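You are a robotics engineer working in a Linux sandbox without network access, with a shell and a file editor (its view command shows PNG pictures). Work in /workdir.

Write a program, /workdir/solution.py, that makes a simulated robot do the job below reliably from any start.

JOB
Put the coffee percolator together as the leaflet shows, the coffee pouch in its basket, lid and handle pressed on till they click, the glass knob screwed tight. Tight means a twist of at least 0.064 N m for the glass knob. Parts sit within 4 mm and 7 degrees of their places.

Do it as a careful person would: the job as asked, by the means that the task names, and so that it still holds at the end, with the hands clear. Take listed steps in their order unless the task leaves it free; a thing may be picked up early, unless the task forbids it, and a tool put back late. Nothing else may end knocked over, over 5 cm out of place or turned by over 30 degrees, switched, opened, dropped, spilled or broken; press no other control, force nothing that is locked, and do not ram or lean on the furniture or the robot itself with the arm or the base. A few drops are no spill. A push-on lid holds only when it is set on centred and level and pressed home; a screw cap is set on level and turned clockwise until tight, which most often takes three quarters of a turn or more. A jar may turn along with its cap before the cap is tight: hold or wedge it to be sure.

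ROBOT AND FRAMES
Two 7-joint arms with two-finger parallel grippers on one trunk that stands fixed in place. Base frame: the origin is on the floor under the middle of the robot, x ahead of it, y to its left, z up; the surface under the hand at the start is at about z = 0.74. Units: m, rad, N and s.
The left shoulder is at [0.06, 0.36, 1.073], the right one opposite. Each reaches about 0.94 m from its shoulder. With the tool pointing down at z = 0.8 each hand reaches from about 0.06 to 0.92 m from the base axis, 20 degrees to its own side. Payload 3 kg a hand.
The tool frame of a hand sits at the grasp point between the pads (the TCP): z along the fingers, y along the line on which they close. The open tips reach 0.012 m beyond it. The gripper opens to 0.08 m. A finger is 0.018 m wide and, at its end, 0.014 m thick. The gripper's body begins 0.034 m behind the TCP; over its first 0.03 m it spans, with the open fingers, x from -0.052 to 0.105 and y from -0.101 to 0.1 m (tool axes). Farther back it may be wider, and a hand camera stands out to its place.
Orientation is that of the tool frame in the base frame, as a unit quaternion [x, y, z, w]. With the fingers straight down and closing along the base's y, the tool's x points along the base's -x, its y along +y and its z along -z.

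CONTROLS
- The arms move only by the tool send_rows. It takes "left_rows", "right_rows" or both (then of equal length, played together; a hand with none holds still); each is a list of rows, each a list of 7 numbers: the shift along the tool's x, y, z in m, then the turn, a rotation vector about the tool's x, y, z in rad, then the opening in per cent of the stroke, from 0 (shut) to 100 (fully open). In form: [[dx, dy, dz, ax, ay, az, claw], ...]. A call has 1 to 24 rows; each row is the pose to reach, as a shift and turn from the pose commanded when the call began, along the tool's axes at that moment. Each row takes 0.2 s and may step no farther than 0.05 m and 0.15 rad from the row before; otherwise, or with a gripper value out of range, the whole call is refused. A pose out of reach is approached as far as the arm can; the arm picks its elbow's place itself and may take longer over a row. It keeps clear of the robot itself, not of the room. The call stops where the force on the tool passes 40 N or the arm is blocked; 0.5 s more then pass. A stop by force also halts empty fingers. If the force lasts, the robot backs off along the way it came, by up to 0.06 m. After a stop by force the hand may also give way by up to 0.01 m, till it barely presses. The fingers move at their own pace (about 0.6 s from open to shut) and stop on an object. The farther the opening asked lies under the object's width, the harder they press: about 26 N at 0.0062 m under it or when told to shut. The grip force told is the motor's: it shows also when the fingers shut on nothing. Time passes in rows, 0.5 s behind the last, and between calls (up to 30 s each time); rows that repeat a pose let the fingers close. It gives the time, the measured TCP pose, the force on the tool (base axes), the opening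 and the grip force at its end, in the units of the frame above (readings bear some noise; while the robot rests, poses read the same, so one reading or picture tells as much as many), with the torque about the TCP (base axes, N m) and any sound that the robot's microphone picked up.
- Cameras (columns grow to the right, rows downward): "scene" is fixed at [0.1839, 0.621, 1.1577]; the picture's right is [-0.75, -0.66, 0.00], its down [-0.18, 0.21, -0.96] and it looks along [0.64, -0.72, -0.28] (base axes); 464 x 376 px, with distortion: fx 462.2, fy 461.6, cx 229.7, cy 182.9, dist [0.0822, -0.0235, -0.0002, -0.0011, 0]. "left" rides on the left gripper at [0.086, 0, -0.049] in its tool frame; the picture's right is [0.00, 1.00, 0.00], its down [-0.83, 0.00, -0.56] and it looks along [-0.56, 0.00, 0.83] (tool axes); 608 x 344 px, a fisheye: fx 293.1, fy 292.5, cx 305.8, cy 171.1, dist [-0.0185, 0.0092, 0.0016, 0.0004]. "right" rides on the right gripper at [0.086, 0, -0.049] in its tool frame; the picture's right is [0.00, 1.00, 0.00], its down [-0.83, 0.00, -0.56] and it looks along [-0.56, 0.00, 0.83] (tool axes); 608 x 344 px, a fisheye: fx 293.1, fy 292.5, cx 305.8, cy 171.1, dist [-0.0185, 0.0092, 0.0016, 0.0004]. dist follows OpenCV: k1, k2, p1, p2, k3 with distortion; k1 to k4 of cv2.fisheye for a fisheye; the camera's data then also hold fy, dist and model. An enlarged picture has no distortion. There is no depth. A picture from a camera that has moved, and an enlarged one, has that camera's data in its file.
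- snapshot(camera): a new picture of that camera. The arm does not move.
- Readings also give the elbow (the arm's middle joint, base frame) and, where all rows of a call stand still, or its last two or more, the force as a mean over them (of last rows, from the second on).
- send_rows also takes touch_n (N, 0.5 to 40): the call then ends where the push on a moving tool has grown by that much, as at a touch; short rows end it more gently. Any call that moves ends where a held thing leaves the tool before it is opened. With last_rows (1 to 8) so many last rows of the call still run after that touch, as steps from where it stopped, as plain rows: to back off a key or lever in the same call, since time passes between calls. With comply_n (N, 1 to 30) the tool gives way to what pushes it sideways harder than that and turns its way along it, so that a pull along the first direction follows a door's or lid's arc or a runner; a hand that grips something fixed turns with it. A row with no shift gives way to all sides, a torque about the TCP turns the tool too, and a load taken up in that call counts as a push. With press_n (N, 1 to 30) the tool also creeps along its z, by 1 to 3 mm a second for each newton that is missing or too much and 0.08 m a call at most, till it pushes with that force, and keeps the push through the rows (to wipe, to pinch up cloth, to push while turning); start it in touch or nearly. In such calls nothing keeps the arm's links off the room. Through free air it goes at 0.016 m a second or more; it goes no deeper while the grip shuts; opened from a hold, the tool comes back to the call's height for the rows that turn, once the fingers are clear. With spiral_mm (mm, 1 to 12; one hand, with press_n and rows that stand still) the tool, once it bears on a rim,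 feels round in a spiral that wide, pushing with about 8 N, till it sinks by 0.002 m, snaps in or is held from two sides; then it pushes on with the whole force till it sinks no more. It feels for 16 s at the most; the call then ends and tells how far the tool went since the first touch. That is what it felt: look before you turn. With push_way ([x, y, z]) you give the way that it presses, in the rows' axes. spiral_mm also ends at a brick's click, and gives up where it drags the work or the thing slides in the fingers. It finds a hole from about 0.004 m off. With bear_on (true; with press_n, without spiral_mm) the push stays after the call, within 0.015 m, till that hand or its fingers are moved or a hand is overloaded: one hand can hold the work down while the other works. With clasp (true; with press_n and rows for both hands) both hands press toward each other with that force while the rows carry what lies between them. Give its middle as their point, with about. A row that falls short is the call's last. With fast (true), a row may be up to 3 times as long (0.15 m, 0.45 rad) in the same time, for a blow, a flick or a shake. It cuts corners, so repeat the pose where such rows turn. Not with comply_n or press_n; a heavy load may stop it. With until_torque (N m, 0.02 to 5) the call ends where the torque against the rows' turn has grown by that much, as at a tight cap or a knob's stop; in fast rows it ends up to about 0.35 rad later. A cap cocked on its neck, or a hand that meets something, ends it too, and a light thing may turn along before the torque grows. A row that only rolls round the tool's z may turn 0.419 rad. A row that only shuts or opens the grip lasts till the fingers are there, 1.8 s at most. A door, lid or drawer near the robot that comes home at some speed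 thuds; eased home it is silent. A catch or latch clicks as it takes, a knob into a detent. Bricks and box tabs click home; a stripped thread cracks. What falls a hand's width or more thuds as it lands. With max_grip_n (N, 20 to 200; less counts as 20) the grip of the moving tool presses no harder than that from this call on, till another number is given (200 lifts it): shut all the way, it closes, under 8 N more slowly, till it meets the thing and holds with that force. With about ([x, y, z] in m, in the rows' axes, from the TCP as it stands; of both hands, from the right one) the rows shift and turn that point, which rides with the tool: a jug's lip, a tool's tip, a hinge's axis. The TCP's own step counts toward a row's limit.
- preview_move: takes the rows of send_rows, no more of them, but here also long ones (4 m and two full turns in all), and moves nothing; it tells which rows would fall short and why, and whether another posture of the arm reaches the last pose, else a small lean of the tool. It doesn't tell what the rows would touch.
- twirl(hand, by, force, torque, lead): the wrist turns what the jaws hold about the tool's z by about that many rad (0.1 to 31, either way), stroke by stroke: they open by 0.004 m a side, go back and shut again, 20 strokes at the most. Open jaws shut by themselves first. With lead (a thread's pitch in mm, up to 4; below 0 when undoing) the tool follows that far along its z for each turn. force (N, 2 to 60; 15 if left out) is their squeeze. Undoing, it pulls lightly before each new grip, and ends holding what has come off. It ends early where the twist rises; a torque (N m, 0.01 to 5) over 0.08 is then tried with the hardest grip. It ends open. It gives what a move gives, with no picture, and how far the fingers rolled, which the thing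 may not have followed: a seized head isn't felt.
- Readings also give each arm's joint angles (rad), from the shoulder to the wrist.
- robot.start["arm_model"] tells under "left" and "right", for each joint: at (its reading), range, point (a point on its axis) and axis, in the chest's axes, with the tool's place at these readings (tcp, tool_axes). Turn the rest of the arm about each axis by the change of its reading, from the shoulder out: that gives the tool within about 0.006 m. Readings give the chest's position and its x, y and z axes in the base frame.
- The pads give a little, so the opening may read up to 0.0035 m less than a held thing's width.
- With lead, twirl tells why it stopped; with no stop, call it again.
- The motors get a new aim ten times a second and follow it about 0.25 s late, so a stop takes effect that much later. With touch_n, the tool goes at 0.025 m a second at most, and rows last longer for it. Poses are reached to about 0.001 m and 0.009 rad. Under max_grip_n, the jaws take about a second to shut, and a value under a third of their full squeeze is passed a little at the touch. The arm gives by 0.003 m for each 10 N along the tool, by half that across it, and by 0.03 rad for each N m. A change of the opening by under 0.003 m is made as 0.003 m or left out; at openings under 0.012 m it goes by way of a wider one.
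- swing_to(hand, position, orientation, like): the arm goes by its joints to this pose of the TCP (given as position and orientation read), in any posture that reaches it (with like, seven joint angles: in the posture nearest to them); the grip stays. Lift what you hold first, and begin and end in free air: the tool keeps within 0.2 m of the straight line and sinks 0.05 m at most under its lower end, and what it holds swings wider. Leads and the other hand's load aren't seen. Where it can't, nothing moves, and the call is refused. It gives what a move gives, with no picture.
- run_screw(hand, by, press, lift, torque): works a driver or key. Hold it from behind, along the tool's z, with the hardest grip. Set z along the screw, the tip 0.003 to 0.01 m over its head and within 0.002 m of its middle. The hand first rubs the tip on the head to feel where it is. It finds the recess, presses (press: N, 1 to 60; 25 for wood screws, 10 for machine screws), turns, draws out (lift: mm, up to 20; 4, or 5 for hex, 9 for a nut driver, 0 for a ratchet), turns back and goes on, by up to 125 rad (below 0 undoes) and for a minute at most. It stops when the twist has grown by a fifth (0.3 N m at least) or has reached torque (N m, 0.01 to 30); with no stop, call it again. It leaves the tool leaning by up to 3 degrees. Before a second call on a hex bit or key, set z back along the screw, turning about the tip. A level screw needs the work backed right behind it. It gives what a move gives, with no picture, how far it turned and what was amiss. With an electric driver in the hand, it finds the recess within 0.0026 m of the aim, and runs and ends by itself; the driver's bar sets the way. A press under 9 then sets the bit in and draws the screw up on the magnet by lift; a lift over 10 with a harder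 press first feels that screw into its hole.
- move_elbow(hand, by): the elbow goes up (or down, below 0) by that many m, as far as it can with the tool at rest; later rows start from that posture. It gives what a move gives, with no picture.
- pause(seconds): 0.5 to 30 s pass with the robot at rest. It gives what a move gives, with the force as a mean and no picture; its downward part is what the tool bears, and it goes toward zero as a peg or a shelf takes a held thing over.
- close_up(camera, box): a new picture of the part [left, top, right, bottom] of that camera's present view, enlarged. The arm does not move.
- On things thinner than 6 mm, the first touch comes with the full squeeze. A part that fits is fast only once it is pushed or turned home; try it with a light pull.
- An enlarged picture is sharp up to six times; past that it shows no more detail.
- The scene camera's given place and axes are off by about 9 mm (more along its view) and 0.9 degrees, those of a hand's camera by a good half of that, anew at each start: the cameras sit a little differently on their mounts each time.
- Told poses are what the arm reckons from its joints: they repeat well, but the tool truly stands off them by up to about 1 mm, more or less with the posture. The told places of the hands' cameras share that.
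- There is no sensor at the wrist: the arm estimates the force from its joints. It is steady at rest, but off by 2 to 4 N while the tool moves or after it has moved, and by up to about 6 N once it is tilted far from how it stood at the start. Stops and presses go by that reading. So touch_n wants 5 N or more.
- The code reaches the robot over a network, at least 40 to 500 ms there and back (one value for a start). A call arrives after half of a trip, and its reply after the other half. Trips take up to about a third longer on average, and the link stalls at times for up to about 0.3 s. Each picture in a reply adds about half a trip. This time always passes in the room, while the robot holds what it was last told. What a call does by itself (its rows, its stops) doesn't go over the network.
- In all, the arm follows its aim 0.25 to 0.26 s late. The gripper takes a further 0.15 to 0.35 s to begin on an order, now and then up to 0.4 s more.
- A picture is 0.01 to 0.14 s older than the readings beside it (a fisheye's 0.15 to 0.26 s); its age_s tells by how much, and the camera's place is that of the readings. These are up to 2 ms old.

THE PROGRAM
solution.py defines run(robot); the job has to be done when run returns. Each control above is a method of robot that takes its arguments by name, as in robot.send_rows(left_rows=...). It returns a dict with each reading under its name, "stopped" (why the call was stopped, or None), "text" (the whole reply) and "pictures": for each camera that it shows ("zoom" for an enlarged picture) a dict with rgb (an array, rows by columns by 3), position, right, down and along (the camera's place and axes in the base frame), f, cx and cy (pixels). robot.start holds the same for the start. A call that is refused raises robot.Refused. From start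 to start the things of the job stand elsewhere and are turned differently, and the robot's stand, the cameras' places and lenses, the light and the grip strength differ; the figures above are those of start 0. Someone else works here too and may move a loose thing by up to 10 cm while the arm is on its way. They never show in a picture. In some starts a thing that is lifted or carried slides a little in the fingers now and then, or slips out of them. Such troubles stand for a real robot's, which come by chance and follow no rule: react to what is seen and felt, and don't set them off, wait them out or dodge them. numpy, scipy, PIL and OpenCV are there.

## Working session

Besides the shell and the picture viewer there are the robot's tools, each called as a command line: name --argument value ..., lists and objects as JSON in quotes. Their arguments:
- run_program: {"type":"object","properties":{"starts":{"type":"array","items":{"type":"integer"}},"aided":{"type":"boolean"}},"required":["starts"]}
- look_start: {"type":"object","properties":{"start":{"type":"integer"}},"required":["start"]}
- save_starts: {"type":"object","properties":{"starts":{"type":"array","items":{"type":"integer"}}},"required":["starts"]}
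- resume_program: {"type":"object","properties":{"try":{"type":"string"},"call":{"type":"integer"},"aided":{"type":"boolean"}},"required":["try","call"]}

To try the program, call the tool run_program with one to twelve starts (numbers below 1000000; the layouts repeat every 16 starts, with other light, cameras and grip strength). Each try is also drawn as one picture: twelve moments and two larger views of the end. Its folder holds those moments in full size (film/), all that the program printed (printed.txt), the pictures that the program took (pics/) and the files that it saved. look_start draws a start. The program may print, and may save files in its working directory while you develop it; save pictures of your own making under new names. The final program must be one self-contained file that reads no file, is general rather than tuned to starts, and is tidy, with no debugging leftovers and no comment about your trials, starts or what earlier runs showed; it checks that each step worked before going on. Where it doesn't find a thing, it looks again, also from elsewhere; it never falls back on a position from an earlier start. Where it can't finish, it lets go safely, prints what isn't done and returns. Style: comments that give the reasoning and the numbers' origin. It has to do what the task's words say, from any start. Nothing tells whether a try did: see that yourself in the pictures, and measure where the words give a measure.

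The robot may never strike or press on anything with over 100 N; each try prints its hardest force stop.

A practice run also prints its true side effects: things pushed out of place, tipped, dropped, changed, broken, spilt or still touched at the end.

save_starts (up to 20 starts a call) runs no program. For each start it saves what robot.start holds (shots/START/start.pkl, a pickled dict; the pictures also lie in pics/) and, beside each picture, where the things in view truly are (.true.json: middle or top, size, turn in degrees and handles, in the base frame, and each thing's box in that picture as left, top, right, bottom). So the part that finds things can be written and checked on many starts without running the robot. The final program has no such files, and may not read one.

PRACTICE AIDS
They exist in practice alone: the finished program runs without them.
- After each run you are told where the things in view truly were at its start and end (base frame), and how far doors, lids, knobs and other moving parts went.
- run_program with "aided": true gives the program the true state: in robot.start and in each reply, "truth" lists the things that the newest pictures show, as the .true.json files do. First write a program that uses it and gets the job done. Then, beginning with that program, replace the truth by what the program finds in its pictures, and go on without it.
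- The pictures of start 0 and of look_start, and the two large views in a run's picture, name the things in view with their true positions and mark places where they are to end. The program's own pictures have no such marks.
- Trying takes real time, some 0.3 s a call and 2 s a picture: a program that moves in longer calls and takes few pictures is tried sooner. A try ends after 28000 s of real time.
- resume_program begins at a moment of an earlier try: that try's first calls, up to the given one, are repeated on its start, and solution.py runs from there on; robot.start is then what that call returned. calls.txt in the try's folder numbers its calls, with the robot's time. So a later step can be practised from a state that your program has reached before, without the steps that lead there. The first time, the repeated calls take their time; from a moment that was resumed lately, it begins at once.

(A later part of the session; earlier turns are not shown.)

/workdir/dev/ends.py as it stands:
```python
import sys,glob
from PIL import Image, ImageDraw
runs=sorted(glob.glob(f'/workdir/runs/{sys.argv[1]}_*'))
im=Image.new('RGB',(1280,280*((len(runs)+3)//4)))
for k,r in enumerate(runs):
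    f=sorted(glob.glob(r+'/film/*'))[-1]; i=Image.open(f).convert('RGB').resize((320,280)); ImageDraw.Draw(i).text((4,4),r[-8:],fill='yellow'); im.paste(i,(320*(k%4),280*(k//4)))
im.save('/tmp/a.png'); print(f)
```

```bash
cd /workdir && sed -n 1421,1680p solution.py
```

```text
            arm.rest()
            try:
                pot = self.find_pot(arm.look(table.places[POT].foot + RIM, 0.012))
            except Mishap:
                continue
            seat = table.seat(part).moved((pot.foot[2] - TABLE) * UP)
            screens = [other.shape.screen(table.seat(other)) for other in (POT, *table.fitted) if other is not part]
            # A rough part's height shows only as a shift, and so does the handle's, seen end on.
            rise, lean = (0.0, 0.0) if part in (*ROUGH, HANDLE) else (6 * MM, 0.05)
            view = arm.look(part.shape.surface(seat), 0.012)
            found = locate([view], part.shape, seat, (5 * MM, 5 * MM, rise), lean, screens)
            # After a click there is no doubt that it is there. The 7 degrees and 4 mm are the task's.
            if (found.match > (SEEN if self.clicked() else SEATED) and found.axis[2] > np.cos(np.radians(7))
                    and np.linalg.norm(middle(part, found) - middle(part, seat)) < 4 * MM):
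                return True
        return False

    # -- taking and setting down

    def pick(self, part, relay=True):
        """Take the part in the best way there is, and tell which that was. Without relay, any
        direct grasp is preferred."""
        for _ in range(5):
            if part not in self.table.places:
                raise Mishap(f"the {part.name} is nowhere to be seen")
            grasp = self.table.grasp(part, relay=relay) or self.table.grasp(part)
            if not grasp:
                self.make_room(part)
                continue
            arm, guess = grasp.arm, self.table.places[part]
            hover = arm.within_reach(grasp.pose.moved(HOVER * UP), 0.005)
            self.go(arm, hover)
            arm.set_jaws(grasp.opening)
            self.descend(arm, hover.position[2])
            place = self.find(arm, part)
            # The plan holds as long as the part lies within its margins.
            if (np.linalg.norm(middle(part, place) - middle(part, guess)) < 4 * MM
                    and np.linalg.norm(place.axis - guess.axis) * part.shape.height < 5 * MM):
                break
        else:
            raise Mishap(f"the {part.name} doesn't keep still")
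        spin = wrap(bearing(place.axis) - bearing(guess.axis)) if place.lies() else 0.0
        pose = replace(grasp.pose, yaw=grasp.pose.yaw + spin).putting(grasp.pose.inward(guess.foot), place.foot)
        arm.settle(pose.moved(0.045 * UP), 0.8 * MM)
        self.descend(arm, pose.position[2])
        if place.lies():  # flat pads turn it square to themselves
            way = pose.yaw if heading(pose.yaw) @ place.axis > 0 else pose.yaw + np.pi
            axis = sloping(way, np.arcsin(place.axis[2]))
            along = (pose.position - place.foot) @ place.axis
            self.table.places[part] = place = Place(place.along(along) - along * axis, axis)
        arm.grip(part, place, self.table.skin(part), self.table.handhold(part).width)
        del self.table.places[part]
        return grasp

    def set_down(self, arm, model, wish, *tests):
        """Put the held part, with the hand as in the model pose, on the free spot nearest to the
        wished one that passes the first test that any spot passes."""
        part, table = arm.part, self.table
        berth = next(filter(None, (table.berth(arm, model, wish, test) for test in tests)), None)
        if not berth:
            raise Mishap(f"there is no room to set the {part.name} down")
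        self.go(arm, berth)
        arm.settle(replace(berth, position=at_height(berth.position, arm.pose.position[2])), MM)
        arm.feel(berth.position[2] - MM)
        if arm.pose.position[2] > berth.position[2] + 0.02:
            raise Mishap(f"something is under the {part.name}")
        after = table.after(arm, arm.pose)
        table.places, table.yaw = after.places, after.yaw
        arm.release()
        arm.rise(0.05)

    def move_aside(self, things, test):
        """Move the first of these things that can be put where the table passes the test, and
        leave as much room round the pot as there is. Tells whether one could be."""
        table = self.table
        for thing in things:
            def passes(after):
                return test(after) and after.grasp(thing)

            if table.movable(thing, passes):
                arm = self.pick(thing).arm
                self.set_down(arm, arm.taken, BETWEEN if thing is POT else arm.taken.position,
                              *(lambda after, room=room: after.room() > room and passes(after) for room in ROOMS))
                return True
        return False

    def rake(self, part):
        """Draw the part in with the stem's foot, slowly, so that it neither tips nor rolls away."""
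        table, arm = self.table, self.pick(STEM, relay=False).arm

        def plan():
            stroke = table.stroke(arm, part)
            if not stroke:
                raise Mishap(f"the stem doesn't get behind the {part.name}")
            return stroke

        self.go(arm, plan()[0])
        self.find(arm, part)
        self.measure_load(arm)
        start, end = plan()
        arm.settle(replace(start, position=at_height(start.position, arm.pose.position[2])), MM)
        self.descend(arm, start.position[2])
        arm.follow([end], 4 * MM)
        table.places[part] = table.places[part].moved(end.position - start.position)
        arm.rise(0.07)
        self.set_down(arm, arm.taken, arm.taken.position, lambda after: after.grasp(STEM))

    def unblock(self, part, opens, hands=any):
        """Move a loose part or, failing that, the pot, such that the table passes the test opens
        and that all hands, or any, still work at the pot. Tells whether one could be."""
        table = self.table
        others = [other for other in (*STEPS, POT) if other is not part and other in table.places]
        return self.move_aside([other for other in others if opens(table.without(other))],
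                               lambda after: after.served(hands) and opens(after))

    def make_room(self, part):
        """For a part that no hand gets at: move what keeps the hands from it. If it is too far
        off for them, rake it in, or move what keeps the rake from it, or bring the stem over to
        the hand that is near enough. If it is caught between the pot and another part, move that
        part now and the pot the next time round."""
        table = self.table

        def rakes(after):
            return after.rakes(part)

        def free_but_for_pot(after):
            return part is POT or after.without(POT).grasp(part)

        if not any(self.unblock(part, lambda after: after.grasp(part, limit), hands)
                   for hands, limit in ((all, 2 * RELAY), (all, np.inf), (any, np.inf))):
            strokes = STEM in table.places and any(table.stroke(arm, part) for arm in self.arms)
            if rakes(table):
                self.rake(part)
            elif not (self.unblock(part, rakes) or strokes and self.move_aside([STEM], rakes)
                      or not free_but_for_pot(table) and self.unblock(part, free_but_for_pot)):
                table.duds.append((part, table.places[part]))
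                raise Mishap(f"no hand gets at the {part.name}")
        self.search(part)

    def place_pot(self):
        """Bring the pot to where both hands work at it, if need be after clearing the parts from
        there. Tells whether it was moved."""
        while not self.table.served():
            if self.move_aside([POT], Table.served):
                return True
            crowd = self.table.crowd()
            if not self.move_aside(crowd, lambda after: len(after.crowd()) < len(crowd)):
                break
        return False

    def clear_sweep(self):
        """The pot turns with the knob, and its bracket would catch a handle that lies within
        0.12 m of its axis. Tells whether something was moved."""
        return (self.table.without(KNOB).room() < 0.12
                and self.move_aside([HANDLE, POT], lambda after: after.served() and after.without(KNOB).room() > 0.13))

    def relay(self, grasp, *fallbacks):
        """Set the held part down such that it can go on to the pot: within reach, and standing
        or, if it is the handle, lying. Where there is no such spot, one that passes a fallback
        test will do."""
        arm, part, model = grasp.arm, grasp.arm.part, grasp.arm.taken
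        if part is HANDLE and not arm.held().lies():
            model = replace(model, tilt=-1.1)  # so steep that it lies down when it is let go
        elif grasp.direct and part is not HANDLE and arm.held().lies():
            model = arm.upright(model.position, model.yaw)
        tests = [lambda after, limit=limit: after.grasp(part, limit, relay=False) for limit in LIMITS]
        self.set_down(arm, model, grasp.pose.position, *tests, *fallbacks)

    def draw_in(self, part):
        """Bring a far part within easy reach."""
        if self.place_pot():
            self.search(part)
        if part in self.table.outliers():
            self.relay(self.pick(part), lambda after: part not in after.outliers() and after.grasp(part),
                       lambda after: True)

    def fetch(self, part):
        """Get the part into a hand that can fit it. One that is far off or hemmed in is first
        taken with a leaning hand and set down within reach; one that has fallen is stood up."""
        for moves in range(5):
            grasp = self.pick(part, relay=moves < 2)
            if grasp.direct and grasp.arm.held().lies() == (part is HANDLE):
                return grasp.arm
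            self.relay(grasp)
        raise Mishap(f"the {part.name} doesn't come within reach")

    def regrip(self, arm, part, place, yaw, higher=0.0):
        """Take hold of a part that is on the pot: along its axis, or the handle with a level hand."""
        x, y, z = turn(-yaw * UP) @ place.axis
        tilt = -np.pi / 2 if part is HANDLE else np.arcsin(-x)
        pose = Pose(place.along(part.grip + higher), yaw, tilt, np.arctan2(-y, z))
        before = pose.moved(-0.04 * pose.axes[:, 2])
        self.go(arm, before)
        arm.set_jaws(gape(part.width))
        arm.settle(before, 0.8 * MM)
        arm.send(arm.pose.way_to(pose, 4 * MM), touch_n=8)
        arm.grip(part, place, part.shape.surface(place), part.width)

    def retrieve(self, arm, part):
        """Take the part if it has dropped onto the pot beside its place. The stem then stands on
        the edge of its well, and a wide part lies across the pot's rim and the stem's tip. Either
        leans by up to 0.3 rad, toward the pot's axis or away from it."""
        table, pot, tries = self.table, self.table.places[POT], []
        screens = [other.shape.screen(table.seat(other)) for other in (POT, *table.fitted)]
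        level = pot.along(0.008 if part is STEM else POT.shape.height)
        guesses = [Place(level + out * heading(side), sloping(side, np.pi / 2 - lean))
                   for side, out, lean in product(np.radians(np.arange(0, 360, 45)), (0.012, 0.036), (-0.2, 0, 0.2))]
        for swing in (0.0, 2.0):
            yaw = self.yaw_at_pot(arm, arm.pose.yaw + swing)
            self.go(arm, arm.within_reach(Pose(at_height(pot.foot, OVER_POT + 0.02) + 0.03 * heading(yaw), yaw), 0.01))
            arm.rest()
            view = arm.look(pot.foot + ring(0.08, POT.shape.height, 12), 0.005)
            tries += [locate([view], part.shape, guess, (0.015, 0.015, 0.01), 0.08, screens) for guess in guesses]
        found = max(tries, key=lambda place: place.match)
        # The pot's rim and the stem's tip are much like the basket or the plate: they have up to
        # 0.8 of their edges, and up to 0.65 of another part's.
        if found.match < (0.83 if part in (BASKET, PLATE) else 0.67):
            return
        table.places.pop(part, None)
        yaw = self.yaw_at_pot(arm, bearing(found.foot - pot.foot))
        # The pads fit into the mouth up to 24 mm off its middle. Farther out they stay over the rim.
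        cramped = part is STEM and gap(found.along(STEM.shape.height), pot.foot) > 0.024
        self.regrip(arm, part, found, yaw, 0.009 if cramped else 0.0)
        # Off what it rests on, then up the pot's axis: the mouth is narrower than the bottom.
        heights = found.foot[2] + 0.02, table.skin(POT)[:, 2].max() + 0.025
        arm.follow([arm.pose.moved(0.01 * UP), *(arm.upright(at_height(pot.foot, z), yaw) for z in heights)], 0.01)

    # -- fitting

    def aim(self, arm):
        """Measure the held part and what it goes onto from one pose, and give the point for its
        foot. Whatever error the camera has left is then the same for both."""
        part, table = arm.part, self.table
        # Held 35 mm off the pot's axis, the widest part just leaves the stem's tip in sight. That
        # is on the side that it comes from: nothing is carried across the open pot.
        side = bearing(arm.taken.position - table.places[POT].foot)
        yaw = self.yaw_at_pot(arm, side, spare=5 if part is KNOB else 0)
        top = table.skin(POT)[:, 2].max()
        self.go(arm, arm.upright(at_height(table.places[POT].foot, top + 0.027) + 0.035 * heading(yaw), yaw))
        arm.rest()
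        self.measure_load(arm)
        screens = [part.shape.screen(arm.held())]
        pot = self.find_pot(arm.look(table.places[POT].foot + RIM, 0.012), screens)
        if part in (STEM, LID, KNOB):
            return pot.along(part.seat)
        stem = Place(pot.along(STEM.seat), UP)
        view = arm.look(np.array([stem.along(STEM.shape.height - k) for k in (0, 0.015)]), 0.01)
        stem = locate([view], STEM.shape, stem, (4 * MM, 4 * MM, 0), screens=[below(stem.foot[2] + 0.125), *screens])
        if stem.match < SEEN:
            raise Mishap("the stem doesn't stand in the middle of the pot")
        return stem.along(part.seat - STEM.seat)

    def lower(self, arm, seat, entry, end, step=3 * MM):
        """Bring the held part's foot exactly over the seat, just over the height at which it
        enters, and feel down to the end. Gives how high over the seat it stopped."""
        yaw = arm.pose.yaw
        arm.follow([arm.upright(at_height(seat, max(arm.held().foot[2], seat[2] + entry + 0.012)), yaw)], 0.01)
        arm.settle(arm.upright(seat + (entry + 2.5 * MM) * UP, yaw), 0.3 * MM)
        arm.feel(arm.upright(seat + end * UP, yaw).position[2], step=step)
        return arm.held().foot[2] - seat[2]
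```

```bash
cd /workdir && sed -n 1681,1920p solution.py
```

```text
    def thread(self, arm):
        """The stem into the pot, or a part down the stem."""
        part = arm.part
        entry = (POT.shape.height if part is STEM else STEM.seat + STEM.shape.height) - part.seat
        for _ in range(4):
            seat = self.aim(arm)
            # The spring is let go before the palm meets the stem, the pouch before the fingers
            # meet the rim. Both are well on the stem by then, and slide down the last 4 or 5 cm.
            over_rim = POT.shape.height + TIPS + 1.5 * MM - part.seat - arm.hold.foot[2]
            end = {SPRING: 0.04, POUCH: over_rim}.get(part, -MM)
            # What has gone 7 mm past the tip is on the stem: no bore's mouth is that deep.
            if self.lower(arm, seat, entry, end) < entry - 7 * MM:
                arm.release()
                return
            arm.rise(0.02)
        raise Mishap(f"the {part.name} doesn't go in")

    def press_home(self, arm):
        """Push down in small steps till it clicks. The catches take about 18 N."""
        if not self.clicked():
            arm.feel(arm.pose.position[2] - 0.04, force=26, step=MM)
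        return self.clicked()

    def put_lid(self, arm):
        """Level into the pot's mouth, and home."""
        for _ in range(4):
            left = self.lower(arm, self.aim(arm), POT.shape.height - LID.seat, -2 * MM, MM)
            # On its catch it stands 1 mm high; cocked on the rim, 4 mm or more.
            if self.clicked() or left < 2.8 * MM and self.press_home(arm):
                arm.release()
                return
            arm.rise(0.02)
        raise Mishap("the lid doesn't click home")

    def put_knob(self, arm):
        """Into the lid's neck, with a first stroke so that the thread has taken."""
        entry = LID.seat + LID.shape.height - KNOB.seat
        for _ in range(4):
            # On the thread it stands 4 mm high; on the neck's edge, 6 mm.
            if self.lower(arm, self.aim(arm), entry, 0.0, MM) < entry + 3 * MM:
                self.twist(arm, STROKE / 2)
                return
            arm.rise(0.02)
        raise Mishap("the knob doesn't go into the lid")

    def twist(self, arm, angle):
        """One clockwise stroke about the pot's axis, under a push of 10 N."""
        axis = at_height(self.table.places[POT].foot, arm.pose.position[2])
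        arm.send([replace(arm.pose, yaw=arm.pose.yaw - spin).putting(arm.pose.inward(axis), axis)
                  for spin in np.linspace(0, angle, 22)[1:]], press_n=10)
        arm.release()
        arm.rise(0.04)

    def screw(self, arm):
        """The torque reading wanders by more than the 0.064 N m that the task asks for, so the
        pot is the gauge: pushed with 10 N, it takes over 0.2 N m to turn it on the table. The
        knob is tight once it is all the way down and the pot turns along, and that also brings
        the pin round. The thread has a turn and a half of 3 mm each."""
        table, before, tight = self.table, None, False
        start = arm.yaws(table.places[POT].foot).mean() + STROKE / 2
        for _ in range(14):
            self.go(arm, Pose(at_height(table.places[POT].foot, OVER_POT), start))
            arm.rest()
            view = arm.look(table.places[POT].foot + ring(0.1, 0.09, 12), 0.005)
            pot = self.find_pot(view)
            table.yaw = pot_yaw([view], pot)
            knob = locate([arm.look(KNOB.shape.surface(table.seat(KNOB)), 0.01)], KNOB.shape,
                          Place(pot.along(KNOB.seat + 2 * MM), UP), (0, 0, 5 * MM),
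                          screens=[LID.shape.screen(table.seat(LID))])
            if knob.match < 0.7:
                raise Mishap("the knob is not on the lid")
            down = knob.foot[2] - pot.foot[2] < KNOB.seat + 1.5 * MM
            tight = down and (tight or before is not None and abs(wrap(table.yaw - before)) > 0.3)
            if tight and abs(wrap(table.yaw - HANDLE_YAW)) < 0.4:
                return
            before = table.yaw
            self.regrip(arm, KNOB, knob, start)
            self.twist(arm, min(STROKE, (table.yaw - HANDLE_YAW) % (2 * np.pi)) if tight else STROKE)
        raise Mishap("the knob doesn't get tight")

    def hold_pot(self):
        """The pin stands outside the pot's foot, so the push on the handle would tip the pot.
        The left hand bears on the lid's far side with shut fingers, 38 mm out, where it is
        16 mm high under them."""
        arm, table = self.left, self.table
        yaw = self.yaw_at_pot(arm, table.yaw)

        def touch():
            return Pose(table.seat(LID).along(0.016 + TIPS) - 0.038 * heading(yaw), yaw)

        if arm.spare_reach(touch().moved(HOVER * UP)) < 0.005:
            return
        arm.follow(table.route(arm, touch().moved(HOVER * UP)))
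        arm.set_jaws(0.0)
        self.find_pot(arm.look(table.places[POT].foot + RIM, 0.012))
        arm.settle(touch().moved(0.02 * UP), MM)
        arm.feel(touch().position[2] - 4 * MM, step=2 * MM)
        arm.send([arm.pose] * 8, press_n=12, bear_on=True)

    def before_pin(self, arm, yaw):
        """From 13 cm back and 45 mm up, the camera sees the pin over the top of the handle."""
        return arm.upright(self.table.seat(HANDLE).along(0.045) + 0.13 * heading(yaw), yaw)

    def find_pin(self, arm, yaw):
        """It takes two views, 8 cm apart, to tell how far off the thin pin is."""
        table, views = self.table, []
        seat = table.seat(HANDLE)
        for aside in (0.04, -0.04):
            arm.follow([self.before_pin(arm, yaw).moved(aside * heading(yaw + np.pi / 2))], 0.02)
            arm.rest()
            views.append(arm.look(PIN.surface(seat), 0.016))
        pin = locate(views, PIN, seat, (0.015, 0.015, MM))
        if pin.match < SEEN:
            raise Mishap("the pin is not where it was seen")
        table.yaw = bearing(pin.foot - table.places[POT].foot)
        return pin.foot

    def handle_yaw(self):
        """The level hand fits the handle from up to 45 degrees off the way the pin faces."""
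        return self.table.yaw + np.clip(wrap(HANDLE_YAW - self.table.yaw), -0.8, 0.8)

    def put_handle(self, arm):
        """With the hand level, down onto the pin."""
        yaw = self.handle_yaw()
        self.go(arm, self.before_pin(arm, yaw))
        self.hold_pot()
        for _ in range(3):
            pin = self.find_pin(arm, yaw)
            self.measure_load(arm)
            # If it hasn't gone 6 mm down the pin, it stands on top of it and has to feel round.
            if self.lower(arm, pin, PIN.height, 0.0, 2 * MM) > PIN.height - 6 * MM:
                arm.send([arm.pose] * 4, press_n=12, spiral_mm=4, push_way=(-arm.hold.axis).tolist())
            if arm.held().foot[2] - pin[2] < PIN.height - 6 * MM:
                break
            arm.rise(pin[2] + 0.045 - arm.held().foot[2])
        else:
            raise Mishap("the handle doesn't go onto the pin")
        # The smooth wood slides in the grip at about 20 N, so the shut fingers press on its top.
        over = arm.pose.moved((HANDLE.shape.height + arm.hold.foot[0] + 0.02) * UP)
        arm.release()
        if not self.clicked():
            arm.follow([over], 0.02)
            arm.set_jaws(0.0)
            self.press_home(arm)
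        arm.follow([over, over.moved(0.06 * heading(yaw))], 0.02)
        if not self.clicked():
            raise Mishap("the handle doesn't click home")

    # -- the steps

    def prepare(self, pot):
        """Calibrate the cameras on the pot, and bring it to where both hands work at it."""
        near, far = self.by_nearness()
        if not near.calibrated:
            self.calibrate(near)
        self.place_pot()
        if not far.calibrated:
            self.calibrate(far)
        self.search(pot, *STEPS)  # with the calibrated cameras, and every part, lest one pass for a stranger
        self.table.strangers = Relief(self.table.walls, 0.0)

    def fit(self, part):
        """Bring the part into its place, going on from wherever an earlier try has left it."""
        table, arm = self.table, max(self.by_nearness(), key=lambda arm: arm.part is part)
        if part not in table.fitted and not arm.part:
            if self.place_pot():
                self.search(part)
            if part is KNOB and self.clear_sweep():
                self.search(part)
            arm = self.fetch(part)
        elif part in (LID, HANDLE) and not arm.part and not self.clicked():  # it only dropped into place
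            arm, yaw = (self.right, self.handle_yaw()) if part is HANDLE else (arm, arm.pose.yaw)
            self.regrip(arm, part, table.seat(part), yaw)
            table.fitted.remove(part)
        if arm.part:
            {LID: self.put_lid, KNOB: self.put_knob, HANDLE: self.put_handle}.get(part, self.thread)(arm)
            table.fitted.append(part)
        if part is KNOB:
            self.screw(arm)
        if not self.is_seated(arm, part):
            raise Mishap(f"the {part.name} doesn't sit in its place")

    def clear_off(self):
        """Empty the hands and park them."""
        for arm in self.arms:
            try:
                if arm.part:
                    self.set_down(arm, arm.taken, arm.taken.position, lambda after: True)
            except Mishap:  # it is gone, or it rests on something: more moves would only drag it
                arm.part = None
            # Shut jaws open only a little, since they may be inside the basket or the pot.
            width = arm.width + 0.008 if arm.opening == 0 else arm.width
            arm.set_jaws(np.clip(width, 0.03, 0.08))
        for arm in self.arms:
            self.park(arm)

    def step(self, action, part):
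        """Do something with a part. After a mishap all is looked at anew, since what was known
        may be the cause. Tells whether it is done."""
        self.left.clicked = self.right.clicked = False
        for tries in range(12):
            try:
                self.clear_off()
                if tries or not self.table.sure_of(part):
                    self.search(part)
                if tries and action == self.fit and not self.table.sure_of(part):
                    self.look_in_pot(part)
                action(part)
                return True
            except self.troubles as trouble:
                print(f"Trouble: {trouble}.")
        return False

    def withdraw(self):
        """Leave the hands empty and clear, whatever has happened."""
        for _ in range(3):
            try:
                return self.clear_off()
            except self.troubles as trouble:
                print(f"Trouble: {trouble}.")

    def run(self):
        left = list(STEPS)
        if self.step(self.prepare, POT):
            # The far parts come first: only while the stem is loose is there a rake for them.
            for part in self.table.outliers():
                self.step(self.draw_in, part)
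            while left and self.step(self.fit, left[0]):
                del left[0]
        self.withdraw()
        print(f"Not fitted: {', '.join(part.name for part in left)}." if left else "The percolator is put together.")


def run(robot):
    Job(robot).run()
```

run_program --starts '[372,373,374,375,376,377,378,379,380,381,382,383]'

```text
start 372: the program ran to its end; ended at 897 s after 486 calls; force stops 0; side effects: none; picture: runs/085_start372/film.png
truly, at the start (base frame, m): percolator pot middle [0.781, -0.215, 0.809], turned -10.0 degrees; pump stem middle [0.863, 0.062, 0.811], turned -56.0 degrees; basket spring middle [0.59, -0.131, 0.749], turned -64.0 degrees; coffee basket middle [0.747, 0.126, 0.76], turned 137.0 degrees; coffee pouch middle [0.663, -0.021, 0.753], turned -105.0 degrees; spreader plate middle [0.595, -0.246, 0.748], turned 136.0 degrees; percolator lid middle [0.742, -0.4, 0.756], turned -24.0 degrees; glass knob middle [0.746, -0.534, 0.756], turned -154.0 degrees; wooden handle middle [0.616, -0.552, 0.753], turned -5.0 degrees
truly, at the end (base frame, m): percolator pot middle [0.615, 0.09, 0.809], turned -93.0 degrees; pump stem middle [0.615, 0.086, 0.815], turned -168.0 degrees; basket spring middle [0.614, 0.087, 0.815], turned 159.0 degrees; coffee basket middle [0.614, 0.086, 0.844], turned -113.0 degrees; coffee pouch middle [0.614, 0.087, 0.84], turned 21.0 degrees; spreader plate middle [0.614, 0.087, 0.872], turned -19.0 degrees; percolator lid middle [0.615, 0.087, 0.887], turned -163.0 degrees; glass knob middle [0.615, 0.087, 0.913], turned -162.0 degrees; wooden handle middle [0.61, 0.002, 0.817], turned -103.0 degrees; burner grate middle [0.735, 0.628, 0.965], turned 0.0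 degrees
truly, parts that move: red gift box left inner wall turns from 90 (shut) to 0 (open) degrees: -0 at the start, -0 to -0 on the way, -0 at the end; red gift box left wall top turns from 90 (shut) to 0 (open) degrees: -0 at the start, -0 to -0 on the way, -0 at the end; red gift box left outer wall turns from 90 (shut) to 0 (open) degrees: -0 at the start, -0 to -0 on the way, -0 at the end; red gift box left back ear turns from 90 (shut) to 0 (open) degrees: 0 at the start, 0 to 0 on the way, 0 at the end; red gift box left lid wing turns from 90 (shut) to 0 (open) degrees: 0 at the start, 0 to 0 on the way, 0 at the end; red gift box left front ear turns from 90 (shut) to 0 (open) degrees: -0 at the start, -0 to -0 on the way, -0 at the end
Trouble: the right camera's views of the pot differ by 5 mm.
The percolator is put together.

start 373: the program ran to its end; ended at 927 s after 500 calls; force stops 0; side effects: none; picture: runs/085_start373/film.png
truly, at the start (base frame, m): percolator pot middle [0.789, -0.115, 0.809], turned -93.0 degrees; pump stem middle [0.63, -0.112, 0.811], turned -76.0 degrees; basket spring middle [0.8, 0.018, 0.749], turned 2.0 degrees; coffee basket middle [0.681, 0.313, 0.76], turned -149.0 degrees; coffee pouch middle [0.751, 0.169, 0.753], turned -146.0 degrees; spreader plate middle [0.671, -0.335, 0.748], turned 2.0 degrees; percolator lid middle [0.797, -0.354, 0.756], turned -89.0 degrees; glass knob middle [0.69, -0.471, 0.756], turned 88.0 degrees; wooden handle middle [0.634, -0.219, 0.753], turned -49.0 degrees
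truly, at the end (base frame, m): percolator pot middle [0.617, 0.047, 0.809], turned -104.0 degrees; pump stem middle [0.616, 0.044, 0.815], turned -141.0 degrees; basket spring middle [0.616, 0.045, 0.815], turned 6.0 degrees; coffee basket middle [0.616, 0.044, 0.844], turned -84.0 degrees; coffee pouch middle [0.615, 0.044, 0.84], turned -101.0 degrees; spreader plate middle [0.616, 0.044, 0.872], turned -85.0 degrees; percolator lid middle [0.616, 0.045, 0.887], turned -174.0 degrees; glass knob middle [0.616, 0.045, 0.913], turned 133.0 degrees; wooden handle middle [0.595, -0.039, 0.817], turned -106.0 degrees; burner grate middle [0.735, 0.728, 0.965], turned 0.0 degrees; burner cap middle [0.734, 0.728, 0.954], turned 0.0 degrees
truly, parts that move: red gift box left inner wall turns from 90 (shut) to 0 (open) degrees: -0 at the start, -0 to -0 on the way, -0 at the end; red gift box left wall top turns from 90 (shut) to 0 (open) degrees: -0 at the start, -0 to -0 on the way, -0 at the end; red gift box left outer wall turns from 90 (shut) to 0 (open) degrees: -0 at the start, -0 to -0 on the way, -0 at the end; red gift box left back ear turns from 90 (shut) to 0 (open) degrees: 0 at the start, 0 to 0 on the way, 0 at the end; red gift box left front ear turns from 90 (shut) to 0 (open) degrees: -0 at the start, -0 to -0 on the way, -0 at the end; red gift box left lid wing turns from 90 (shut) to 0 (open) degrees: 0 at the start, 0 to 0 on the way, 0 at the end
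The percolator is put together.

start 374: the program ran to its end; ended at 844 s after 464 calls; force stops 0; side effects: none; picture: runs/085_start374/film.png
truly, at the start (base frame, m): percolator pot middle [0.671, 0.03, 0.809], turned 85.0 degrees; pump stem middle [0.792, -0.066, 0.811], turned -2.0 degrees; basket spring middle [0.775, 0.097, 0.749], turned 19.0 degrees; coffee basket middle [0.646, 0.275, 0.76], turned 10.0 degrees; coffee pouch middle [0.762, 0.289, 0.753], turned 131.0 degrees; spreader plate middle [0.669, -0.404, 0.748], turned -159.0 degrees; percolator lid middle [0.743, -0.27, 0.756], turned -96.0 degrees; glass knob middle [0.699, -0.148, 0.756], turned -117.0 degrees; wooden handle middle [0.863, -0.189, 0.753], turned -135.0 degrees
truly, at the end (base frame, m): percolator pot middle [0.676, 0.049, 0.809], turned -103.0 degrees; pump stem middle [0.675, 0.048, 0.815], turned 106.0 degrees; basket spring middle [0.674, 0.047, 0.815], turned 19.0 degrees; coffee basket middle [0.675, 0.047, 0.844], turned -90.0 degrees; coffee pouch middle [0.675, 0.048, 0.84], turned 27.0 degrees; spreader plate middle [0.675, 0.047, 0.872], turned -56.0 degrees; percolator lid middle [0.676, 0.047, 0.887], turned -7.0 degrees; glass knob middle [0.676, 0.047, 0.913], turned 25.0 degrees; wooden handle middle [0.656, -0.037, 0.817], turned -82.0 degrees; burner grate middle [0.735, 0.728, 0.965], turned 0.0 degrees; burner cap middle [0.734, 0.728, 0.954], turned 0.0 degrees
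truly, parts that move: red gift box left inner wall turns from 90 (shut) to 0 (open) degrees: -0 at the start, -0 to -0 on the way, -0 at the end; red gift box left wall top turns from 90 (shut) to 0 (open) degrees: -0 at the start, -0 to -0 on the way, -0 at the end; red gift box left outer wall turns from 90 (shut) to 0 (open) degrees: -0 at the start, -0 to -0 on the way, -0 at the end; red gift box left front ear turns from 90 (shut) to 0 (open) degrees: -0 at the start, -0 to -0 on the way, -0 at the end; red gift box left back ear turns from 90 (shut) to 0 (open) degrees: 0 at the start, 0 to 0 on the way, 0 at the end
The percolator is put together.

start 375: the program ran to its end; ended at 1102 s after 562 calls; force stops 0; side effects: none; picture: runs/085_start375/film.png
truly, at the start (base frame, m): percolator pot middle [0.782, -0.105, 0.809], turned -79.0 degrees; pump stem middle [0.856, 0.126, 0.811], turned -125.0 degrees; basket spring middle [0.722, 0.105, 0.749], turned 158.0 degrees; coffee basket middle [0.704, 0.195, 0.76], turned -118.0 degrees; coffee pouch middle [0.602, 0.075, 0.753], turned 88.0 degrees; spreader plate middle [0.781, -0.289, 0.748], turned -136.0 degrees; percolator lid middle [0.735, -0.471, 0.756], turned -158.0 degrees; glass knob middle [0.627, -0.324, 0.756], turned 131.0 degrees; wooden handle middle [0.624, -0.14, 0.753], turned -53.0 degrees
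truly, at the end (base frame, m): percolator pot middle [0.713, -0.033, 0.809], turned -103.0 degrees; pump stem middle [0.713, -0.034, 0.815], turned -67.0 degrees; basket spring middle [0.714, -0.035, 0.815], turned 4.0 degrees; coffee basket middle [0.713, -0.034, 0.844], turned -56.0 degrees; coffee pouch middle [0.713, -0.033, 0.84], turned -129.0 degrees; spreader plate middle [0.714, -0.034, 0.872], turned 123.0 degrees; percolator lid middle [0.712, -0.035, 0.887], turned 120.0 degrees; glass knob middle [0.712, -0.035, 0.913], turned 152.0 degrees; wooden handle middle [0.693, -0.118, 0.817], turned -82.0 degrees; burner grate middle [0.735, 0.728, 0.965], turned 0.0 degrees; burner cap middle [0.734, 0.728, 0.954], turned 0.0 degrees
truly, parts that move: red gift box left inner wall turns from 90 (shut) to 0 (open) degrees: -0 at the start, -0 to -0 on the way, -0 at the end; red gift box left wall top turns from 90 (shut) to 0 (open) degrees: -0 at the start, -0 to -0 on the way, -0 at the end; red gift box left outer wall turns from 90 (shut) to 0 (open) degrees: -0 at the start, -0 to -0 on the way, -0 at the end; red gift box left back ear turns from 90 (shut) to 0 (open) degrees: 0 at the start, 0 to 0 on the way, 0 at the end; red gift box left front ear turns from 90 (shut) to 0 (open) degrees: -0 at the start, -0 to -0 on the way, -0 at the end; red gift box left lid wing turns from 90 (shut) to 0 (open) degrees: 0 at the start, 0 to 0 on the way, 0 at the end
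The percolator is put together.

start 376: the program ran to its end; ended at 930 s after 476 calls; force stops 0; side effects: none; picture: runs/085_start376/film.png
truly, at the start (base frame, m): percolator pot middle [0.694, -0.003, 0.809], turned -66.0 degrees; pump stem middle [0.793, 0.163, 0.811], turned 123.0 degrees; basket spring middle [0.827, -0.158, 0.749], turned -172.0 degrees; coffee basket middle [0.679, 0.17, 0.76], turned -93.0 degrees; coffee pouch middle [0.841, 0.29, 0.753], turned -142.0 degrees; spreader plate middle [0.629, -0.295, 0.748], turned 71.0 degrees; percolator lid middle [0.796, -0.316, 0.756], turned -66.0 degrees; glass knob middle [0.574, -0.155, 0.756], turned -77.0 degrees; wooden handle middle [0.737, -0.502, 0.753], turned -33.0 degrees
truly, at the end (base frame, m): percolator pot middle [0.708, -0.009, 0.809], turned -105.0 degrees; pump stem middle [0.708, -0.011, 0.815], turned 158.0 degrees; basket spring middle [0.709, -0.01, 0.815], turned 66.0 degrees; coffee basket middle [0.709, -0.011, 0.844], turned 19.0 degrees; coffee pouch middle [0.711, -0.011, 0.84], turned -115.0 degrees; spreader plate middle [0.708, -0.01, 0.872], turned -51.0 degrees; percolator lid middle [0.708, -0.011, 0.887], turned 173.0 degrees; glass knob middle [0.708, -0.011, 0.913], turned -26.0 degrees; wooden handle middle [0.685, -0.094, 0.817], turned -102.0 degrees; burner grate middle [0.735, 0.728, 0.965], turned 0.0 degrees; burner cap middle [0.734, 0.728, 0.954], turned 0.0 degrees
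truly, parts that move: red gift box left inner wall turns from 90 (shut) to 0 (open) degrees: -0 at the start, -0 to -0 on the way, -0 at the end; red gift box left wall top turns from 90 (shut) to 0 (open) degrees: -0 at the start, -0 to -0 on the way, -0 at the end; red gift box left outer wall turns from 90 (shut) to 0 (open) degrees: -0 at the start, -0 to -0 on the way, -0 at the end; red gift box left back ear turns from 90 (shut) to 0 (open) degrees: 0 at the start, 0 to 0 on the way, 0 at the end; red gift box left front ear turns from 90 (shut) to 0 (open) degrees: -0 at the start, -0 to -0 on the way, -0 at the end; red gift box left lid wing turns from 90 (shut) to 0 (open) degrees: 0 at the start, 0 to 0 on the way, 0 at the end
The percolator is put together.

start 377: the program ran to its end; ended at 801 s after 439 calls; force stops 0; side effects: none; picture: runs/085_start377/film.png
truly, at the start (base frame, m): percolator pot middle [0.788, 0.045, 0.809], turned -9.0 degrees; pump stem middle [0.828, -0.211, 0.811], turned -37.0 degrees; basket spring middle [0.792, 0.174, 0.749], turned -135.0 degrees; coffee basket middle [0.717, 0.289, 0.76], turned -127.0 degrees; coffee pouch middle [0.622, 0.029, 0.753], turned -172.0 degrees; spreader plate middle [0.617, -0.071, 0.748], turned -87.0 degrees; percolator lid middle [0.67, -0.409, 0.756], turned 93.0 degrees; glass knob middle [0.794, -0.382, 0.756], turned -103.0 degrees; wooden handle middle [0.697, -0.196, 0.753], turned 131.0 degrees
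truly, at the end (base frame, m): percolator pot middle [0.615, 0.167, 0.809], turned -103.0 degrees; pump stem middle [0.615, 0.163, 0.815], turned 152.0 degrees; basket spring middle [0.615, 0.164, 0.815], turned 138.0 degrees; coffee basket middle [0.615, 0.163, 0.844], turned -65.0 degrees; coffee pouch middle [0.615, 0.164, 0.84], turned -52.0 degrees; spreader plate middle [0.614, 0.163, 0.872], turned 119.0 degrees; percolator lid middle [0.615, 0.164, 0.887], turned -58.0 degrees; glass knob middle [0.615, 0.164, 0.913], turned -141.0 degrees; wooden handle middle [0.595, 0.081, 0.817], turned -110.0 degrees; burner grate middle [0.735, 0.728, 0.965], turned 0.0 degrees; burner cap middle [0.734, 0.728, 0.954], turned 0.0 degrees
truly, parts that move: red gift box left inner wall turns from 90 (shut) to 0 (open) degrees: -0 at the start, -0 to -0 on the way, -0 at the end; red gift box left wall top turns from 90 (shut) to 0 (open) degrees: -0 at the start, -0 to -0 on the way, -0 at the end; red gift box left outer wall turns from 90 (shut) to 0 (open) degrees: -0 at the start, -0 to -0 on the way, -0 at the end; red gift box left front ear turns from 90 (shut) to 0 (open) degrees: -0 at the start, -0 to -0 on the way, -0 at the end; red gift box left back ear turns from 90 (shut) to 0 (open) degrees: 0 at the start, 0 to 0 on the way, 0 at the end
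The percolator is put together.

start 378: the program ran to its end; ended at 1034 s after 494 calls; force stops 0; side effects: none; picture: runs/085_start378/film.png
truly, at the start (base frame, m): percolator pot middle [0.77, -0.089, 0.809], turned -21.0 degrees; pump stem middle [0.667, 0.201, 0.811], turned 175.0 degrees; basket spring middle [0.796, 0.277, 0.749], turned -8.0 degrees; coffee basket middle [0.595, 0.006, 0.76], turned -7.0 degrees; coffee pouch middle [0.774, 0.165, 0.753], turned -74.0 degrees; spreader plate middle [0.601, -0.358, 0.748], turned 35.0 degrees; percolator lid middle [0.741, -0.312, 0.756], turned 13.0 degrees; glass knob middle [0.706, -0.439, 0.756], turned 26.0 degrees; wooden handle middle [0.843, -0.36, 0.753], turned -71.0 degrees
truly, at the end (base frame, m): percolator pot middle [0.646, 0.002, 0.809], turned -101.0 degrees; pump stem middle [0.647, 0.0, 0.815], turned 171.0 degrees; basket spring middle [0.648, 0.0, 0.815], turned -20.0 degrees; coffee basket middle [0.647, 0.0, 0.844], turned 83.0 degrees; coffee pouch middle [0.649, -0.001, 0.84], turned -68.0 degrees; spreader plate middle [0.647, -0.001, 0.872], turned -131.0 degrees; percolator lid middle [0.646, 0.0, 0.887], turned -111.0 degrees; glass knob middle [0.646, 0.0, 0.913], turned 123.0 degrees; wooden handle middle [0.629, -0.085, 0.817], turned -104.0 degrees; burner grate middle [0.735, 0.728, 0.965], turned 0.0 degrees; burner cap middle [0.734, 0.728, 0.954], turned 0.0 degrees
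truly, parts that move: red gift box left inner wall turns from 90 (shut) to 0 (open) degrees: -0 at the start, -0 to -0 on the way, -0 at the end; red gift box left wall top turns from 90 (shut) to 0 (open) degrees: -0 at the start, -0 to -0 on the way, -0 at the end; red gift box left outer wall turns from 90 (shut) to 0 (open) degrees: -0 at the start, -0 to -0 on the way, -0 at the end; red gift box left back ear turns from 90 (shut) to 0 (open) degrees: 0 at the start, 0 to 0 on the way, 0 at the end; red gift box left front ear turns from 90 (shut) to 0 (open) degrees: -0 at the start, -0 to -0 on the way, -0 at the end; red gift box left lid wing turns from 90 (shut) to 0 (open) degrees: 0 at the start, 0 to 0 on the way, 0 at the end
Trouble: the pouch is not where it was seen.
The percolator is put together.

start 379: the program ran to its end; ended at 1166 s after 508 calls; force stops 0; side effects: none; picture: runs/085_start379/film.png
truly, at the start (base frame, m): percolator pot middle [0.777, -0.155, 0.809], turned -9.0 degrees; pump stem middle [0.851, 0.008, 0.811], turned -28.0 degrees; basket spring middle [0.74, -0.023, 0.749], turned -3.0 degrees; coffee basket middle [0.695, 0.085, 0.76], turned -8.0 degrees; coffee pouch middle [0.706, 0.256, 0.753], turned 151.0 degrees; spreader plate middle [0.571, -0.196, 0.748], turned -48.0 degrees; percolator lid middle [0.733, -0.318, 0.756], turned -154.0 degrees; glass knob middle [0.861, -0.426, 0.756], turned 158.0 degrees; wooden handle middle [0.695, -0.451, 0.753], turned -102.0 degrees
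truly, at the end (base frame, m): percolator pot middle [0.617, -0.07, 0.809], turned -93.0 degrees; pump stem middle [0.618, -0.072, 0.815], turned -46.0 degrees; basket spring middle [0.617, -0.072, 0.815], turned 173.0 degrees; coffee basket middle [0.618, -0.073, 0.844], turned 55.0 degrees; coffee pouch middle [0.617, -0.072, 0.84], turned 153.0 degrees; spreader plate middle [0.618, -0.072, 0.872], turned 48.0 degrees; percolator lid middle [0.617, -0.072, 0.887], turned 76.0 degrees; glass knob middle [0.617, -0.072, 0.913], turned -113.0 degrees; wooden handle middle [0.613, -0.158, 0.817], turned -104.0 degrees; burner grate middle [0.735, 0.728, 0.965], turned 0.0 degrees; burner cap middle [0.734, 0.728, 0.954], turned 0.0 degrees
truly, parts that move: red gift box left inner wall turns from 90 (shut) to 0 (open) degrees: -0 at the start, -0 to -0 on the way, -0 at the end; red gift box left wall top turns from 90 (shut) to 0 (open) degrees: -0 at the start, -0 to -0 on the way, -0 at the end; red gift box left back ear turns from 90 (shut) to 0 (open) degrees: 0 at the start, 0 to 0 on the way, 0 at the end; red gift box left lid wing turns from 90 (shut) to 0 (open) degrees: 0 at the start, 0 to 0 on the way, 0 at the end; red gift box left outer wall turns from 90 (shut) to 0 (open) degrees: -0 at the start, -0 to -0 on the way, -0 at the end; red gift box left front ear turns from 90 (shut) to 0 (open) degrees: -0 at the start, -0 to -0 on the way, -0 at the end
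Trouble: the fingers shut on 0 mm, which isn't the lid.
The percolator is put together.

start 380: the program ran to its end; ended at 947 s after 498 calls; force stops 0; side effects: none; picture: runs/085_start380/film.png
truly, at the start (base frame, m): percolator pot middle [0.688, -0.04, 0.809], turned -155.0 degrees; pump stem middle [0.595, 0.155, 0.811], turned -50.0 degrees; basket spring middle [0.626, 0.231, 0.749], turned 160.0 degrees; coffee basket middle [0.758, 0.133, 0.76], turned 94.0 degrees; coffee pouch middle [0.635, 0.335, 0.753], turned -78.0 degrees; spreader plate middle [0.609, -0.261, 0.748], turned -60.0 degrees; percolator lid middle [0.742, -0.259, 0.756], turned 8.0 degrees; glass knob middle [0.828, -0.348, 0.756], turned -91.0 degrees; wooden handle middle [0.571, -0.377, 0.753], turned -91.0 degrees
truly, at the end (base frame, m): percolator pot middle [0.693, -0.039, 0.809], turned -103.0 degrees; pump stem middle [0.693, -0.041, 0.815], turned 155.0 degrees; basket spring middle [0.693, -0.041, 0.815], turned -52.0 degrees; coffee basket middle [0.693, -0.04, 0.844], turned -123.0 degrees; coffee pouch middle [0.693, -0.04, 0.84], turned 46.0 degrees; spreader plate middle [0.693, -0.04, 0.872], turned -154.0 degrees; percolator lid middle [0.693, -0.042, 0.887], turned -27.0 degrees; glass knob middle [0.693, -0.042, 0.913], turned 136.0 degrees; wooden handle middle [0.673, -0.125, 0.817], turned -105.0 degrees; burner grate middle [0.735, 0.728, 0.965], turned 0.0 degrees; burner cap middle [0.734, 0.728, 0.954], turned 0.0 degrees
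truly, parts that move: red gift box left inner wall turns from 90 (shut) to 0 (open) degrees: -0 at the start, -0 to -0 on the way, -0 at the end; red gift box left wall top turns from 90 (shut) to 0 (open) degrees: -0 at the start, -0 to -0 on the way, -0 at the end
Trouble: the fingers shut on 0 mm, which isn't the spring.
The percolator is put together.

start 381: the program ran to its end; ended at 834 s after 464 calls; force stops 0; side effects: none; picture: runs/085_start381/film.png
truly, at the start (base frame, m): percolator pot middle [0.741, -0.049, 0.809], turned 119.0 degrees; pump stem middle [0.751, 0.122, 0.811], turned 140.0 degrees; basket spring middle [0.629, 0.168, 0.749], turned -16.0 degrees; coffee basket middle [0.687, 0.298, 0.76], turned -138.0 degrees; coffee pouch middle [0.872, 0.16, 0.753], turned -165.0 degrees; spreader plate middle [0.642, -0.35, 0.748], turned 174.0 degrees; percolator lid middle [0.797, -0.258, 0.756], turned 176.0 degrees; glass knob middle [0.582, -0.098, 0.756], turned -134.0 degrees; wooden handle middle [0.752, -0.383, 0.753], turned -6.0 degrees
truly, at the end (base frame, m): percolator pot middle [0.704, -0.014, 0.809], turned -92.0 degrees; pump stem middle [0.703, -0.015, 0.815], turned 21.0 degrees; basket spring middle [0.702, -0.016, 0.815], turned -31.0 degrees; coffee basket middle [0.702, -0.015, 0.844], turned 93.0 degrees; coffee pouch middle [0.703, -0.015, 0.84], turned 41.0 degrees; spreader plate middle [0.702, -0.015, 0.872], turned -120.0 degrees; percolator lid middle [0.704, -0.016, 0.887], turned -104.0 degrees; glass knob middle [0.704, -0.016, 0.913], turned 18.0 degrees; wooden handle middle [0.701, -0.102, 0.817], turned -103.0 degrees; burner grate middle [0.735, 0.728, 0.965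], turned 0.0 degrees; burner cap middle [0.734, 0.728, 0.954], turned 0.0 degrees
truly, parts that move: red gift box left inner wall turns from 90 (shut) to 0 (open) degrees: -0 at the start, -0 to -0 on the way, -0 at the end; red gift box left wall top turns from 90 (shut) to 0 (open) degrees: -0 at the start, -0 to -0 on the way, -0 at the end; red gift box left outer wall turns from 90 (shut) to 0 (open) degrees: -0 at the start, -0 to -0 on the way, -0 at the end; red gift box left back ear turns from 90 (shut) to 0 (open) degrees: 0 at the start, 0 to 0 on the way, 0 at the end
The percolator is put together.

start 382: the program ran to its end; ended at 954 s after 467 calls; force stops 0; side effects: none; picture: runs/085_start382/film.png
truly, at the start (base frame, m): percolator pot middle [0.765, -0.029, 0.809], turned -72.0 degrees; pump stem middle [0.606, -0.149, 0.811], turned -22.0 degrees; basket spring middle [0.845, 0.28, 0.749], turned 140.0 degrees; coffee basket middle [0.67, 0.211, 0.76], turned -153.0 degrees; coffee pouch middle [0.808, 0.178, 0.753], turned -161.0 degrees; spreader plate middle [0.707, -0.311, 0.748], turned 41.0 degrees; percolator lid middle [0.837, -0.339, 0.756], turned -90.0 degrees; glass knob middle [0.697, -0.46, 0.756], turned 6.0 degrees; wooden handle middle [0.796, -0.426, 0.753], turned -36.0 degrees
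truly, at the end (base frame, m): percolator pot middle [0.649, 0.019, 0.809], turned -104.0 degrees; pump stem middle [0.648, 0.016, 0.815], turned -110.0 degrees; basket spring middle [0.647, 0.016, 0.815], turned -178.0 degrees; coffee basket middle [0.648, 0.016, 0.844], turned -134.0 degrees; coffee pouch middle [0.649, 0.017, 0.84], turned -134.0 degrees; spreader plate middle [0.648, 0.016, 0.872], turned -60.0 degrees; percolator lid middle [0.648, 0.017, 0.887], turned -174.0 degrees; glass knob middle [0.648, 0.017, 0.913], turned 38.0 degrees; wooden handle middle [0.627, -0.067, 0.817], turned -106.0 degrees; burner grate middle [0.735, 0.728, 0.965], turned 0.0 degrees; burner cap middle [0.734, 0.728, 0.954], turned 0.0 degrees
truly, parts that move: red gift box left inner wall turns from 90 (shut) to 0 (open) degrees: -0 at the start, -0 to -0 on the way, -0 at the end; red gift box left wall top turns from 90 (shut) to 0 (open) degrees: -0 at the start, -0 to -0 on the way, -0 at the end; red gift box left outer wall turns from 90 (shut) to 0 (open) degrees: -0 at the start, -0 to -0 on the way, -0 at the end; red gift box left back ear turns from 90 (shut) to 0 (open) degrees: 0 at the start, 0 to 0 on the way, 0 at the end; red gift box left front ear turns from 90 (shut) to 0 (open) degrees: -0 at the start, -0 to -0 on the way, -0 at the end; red gift box left lid wing turns from 90 (shut) to 0 (open) degrees: 0 at the start, 0 to 0 on the way, 0 at the end
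The percolator is put together.

start 383: the program ran to its end; ended at 1170 s after 571 calls; force stops 0; side effects: none; picture: runs/085_start383/film.png
truly, at the start (base frame, m): percolator pot middle [0.658, -0.363, 0.809], turned 75.0 degrees; pump stem middle [0.792, 0.07, 0.811], turned -55.0 degrees; basket spring middle [0.719, -0.024, 0.749], turned 48.0 degrees; coffee basket middle [0.597, 0.127, 0.76], turned -150.0 degrees; coffee pouch middle [0.648, 0.255, 0.753], turned 82.0 degrees; spreader plate middle [0.823, -0.296, 0.748], turned -110.0 degrees; percolator lid middle [0.83, -0.447, 0.756], turned -37.0 degrees; glass knob middle [0.737, -0.117, 0.756], turned -11.0 degrees; wooden handle middle [0.855, -0.029, 0.753], turned -143.0 degrees
truly, at the end (base frame, m): percolator pot middle [0.646, 0.001, 0.809], turned -108.0 degrees; pump stem middle [0.645, 0.0, 0.815], turned -172.0 degrees; basket spring middle [0.644, 0.001, 0.815], turned -25.0 degrees; coffee basket middle [0.645, 0.0, 0.844], turned 169.0 degrees; coffee pouch middle [0.645, -0.001, 0.84], turned -33.0 degrees; spreader plate middle [0.645, -0.001, 0.872], turned 36.0 degrees; percolator lid middle [0.645, -0.001, 0.887], turned 88.0 degrees; glass knob middle [0.645, -0.001, 0.913], turned 46.0 degrees; wooden handle middle [0.619, -0.083, 0.817], turned 108.0 degrees; burner grate middle [0.735, 0.678, 0.965], turned 0.0 degrees; burner cap middle [0.734, 0.678, 0.954], turned 0.0 degrees
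truly, parts that move: red gift box left inner wall turns from 90 (shut) to 0 (open) degrees: -0 at the start, -0 to -0 on the way, -0 at the end; red gift box left wall top turns from 90 (shut) to 0 (open) degrees: -0 at the start, -0 to -0 on the way, -0 at the end; red gift box left back ear turns from 90 (shut) to 0 (open) degrees: 0 at the start, 0 to 0 on the way, 0 at the end
Trouble: the spring is not where it was seen.
Trouble: the handle is not in the fingers.
The percolator is put together.
```

```bash
cd /workdir && python3 dev/ends.py 085 && cmp solution.py runs/085_start383/solution.py && cmp solution.py runs/084_start360/solution.py && echo unchanged
```

```text
/workdir/runs/085_start383/film/11_1170s.png
unchanged
```

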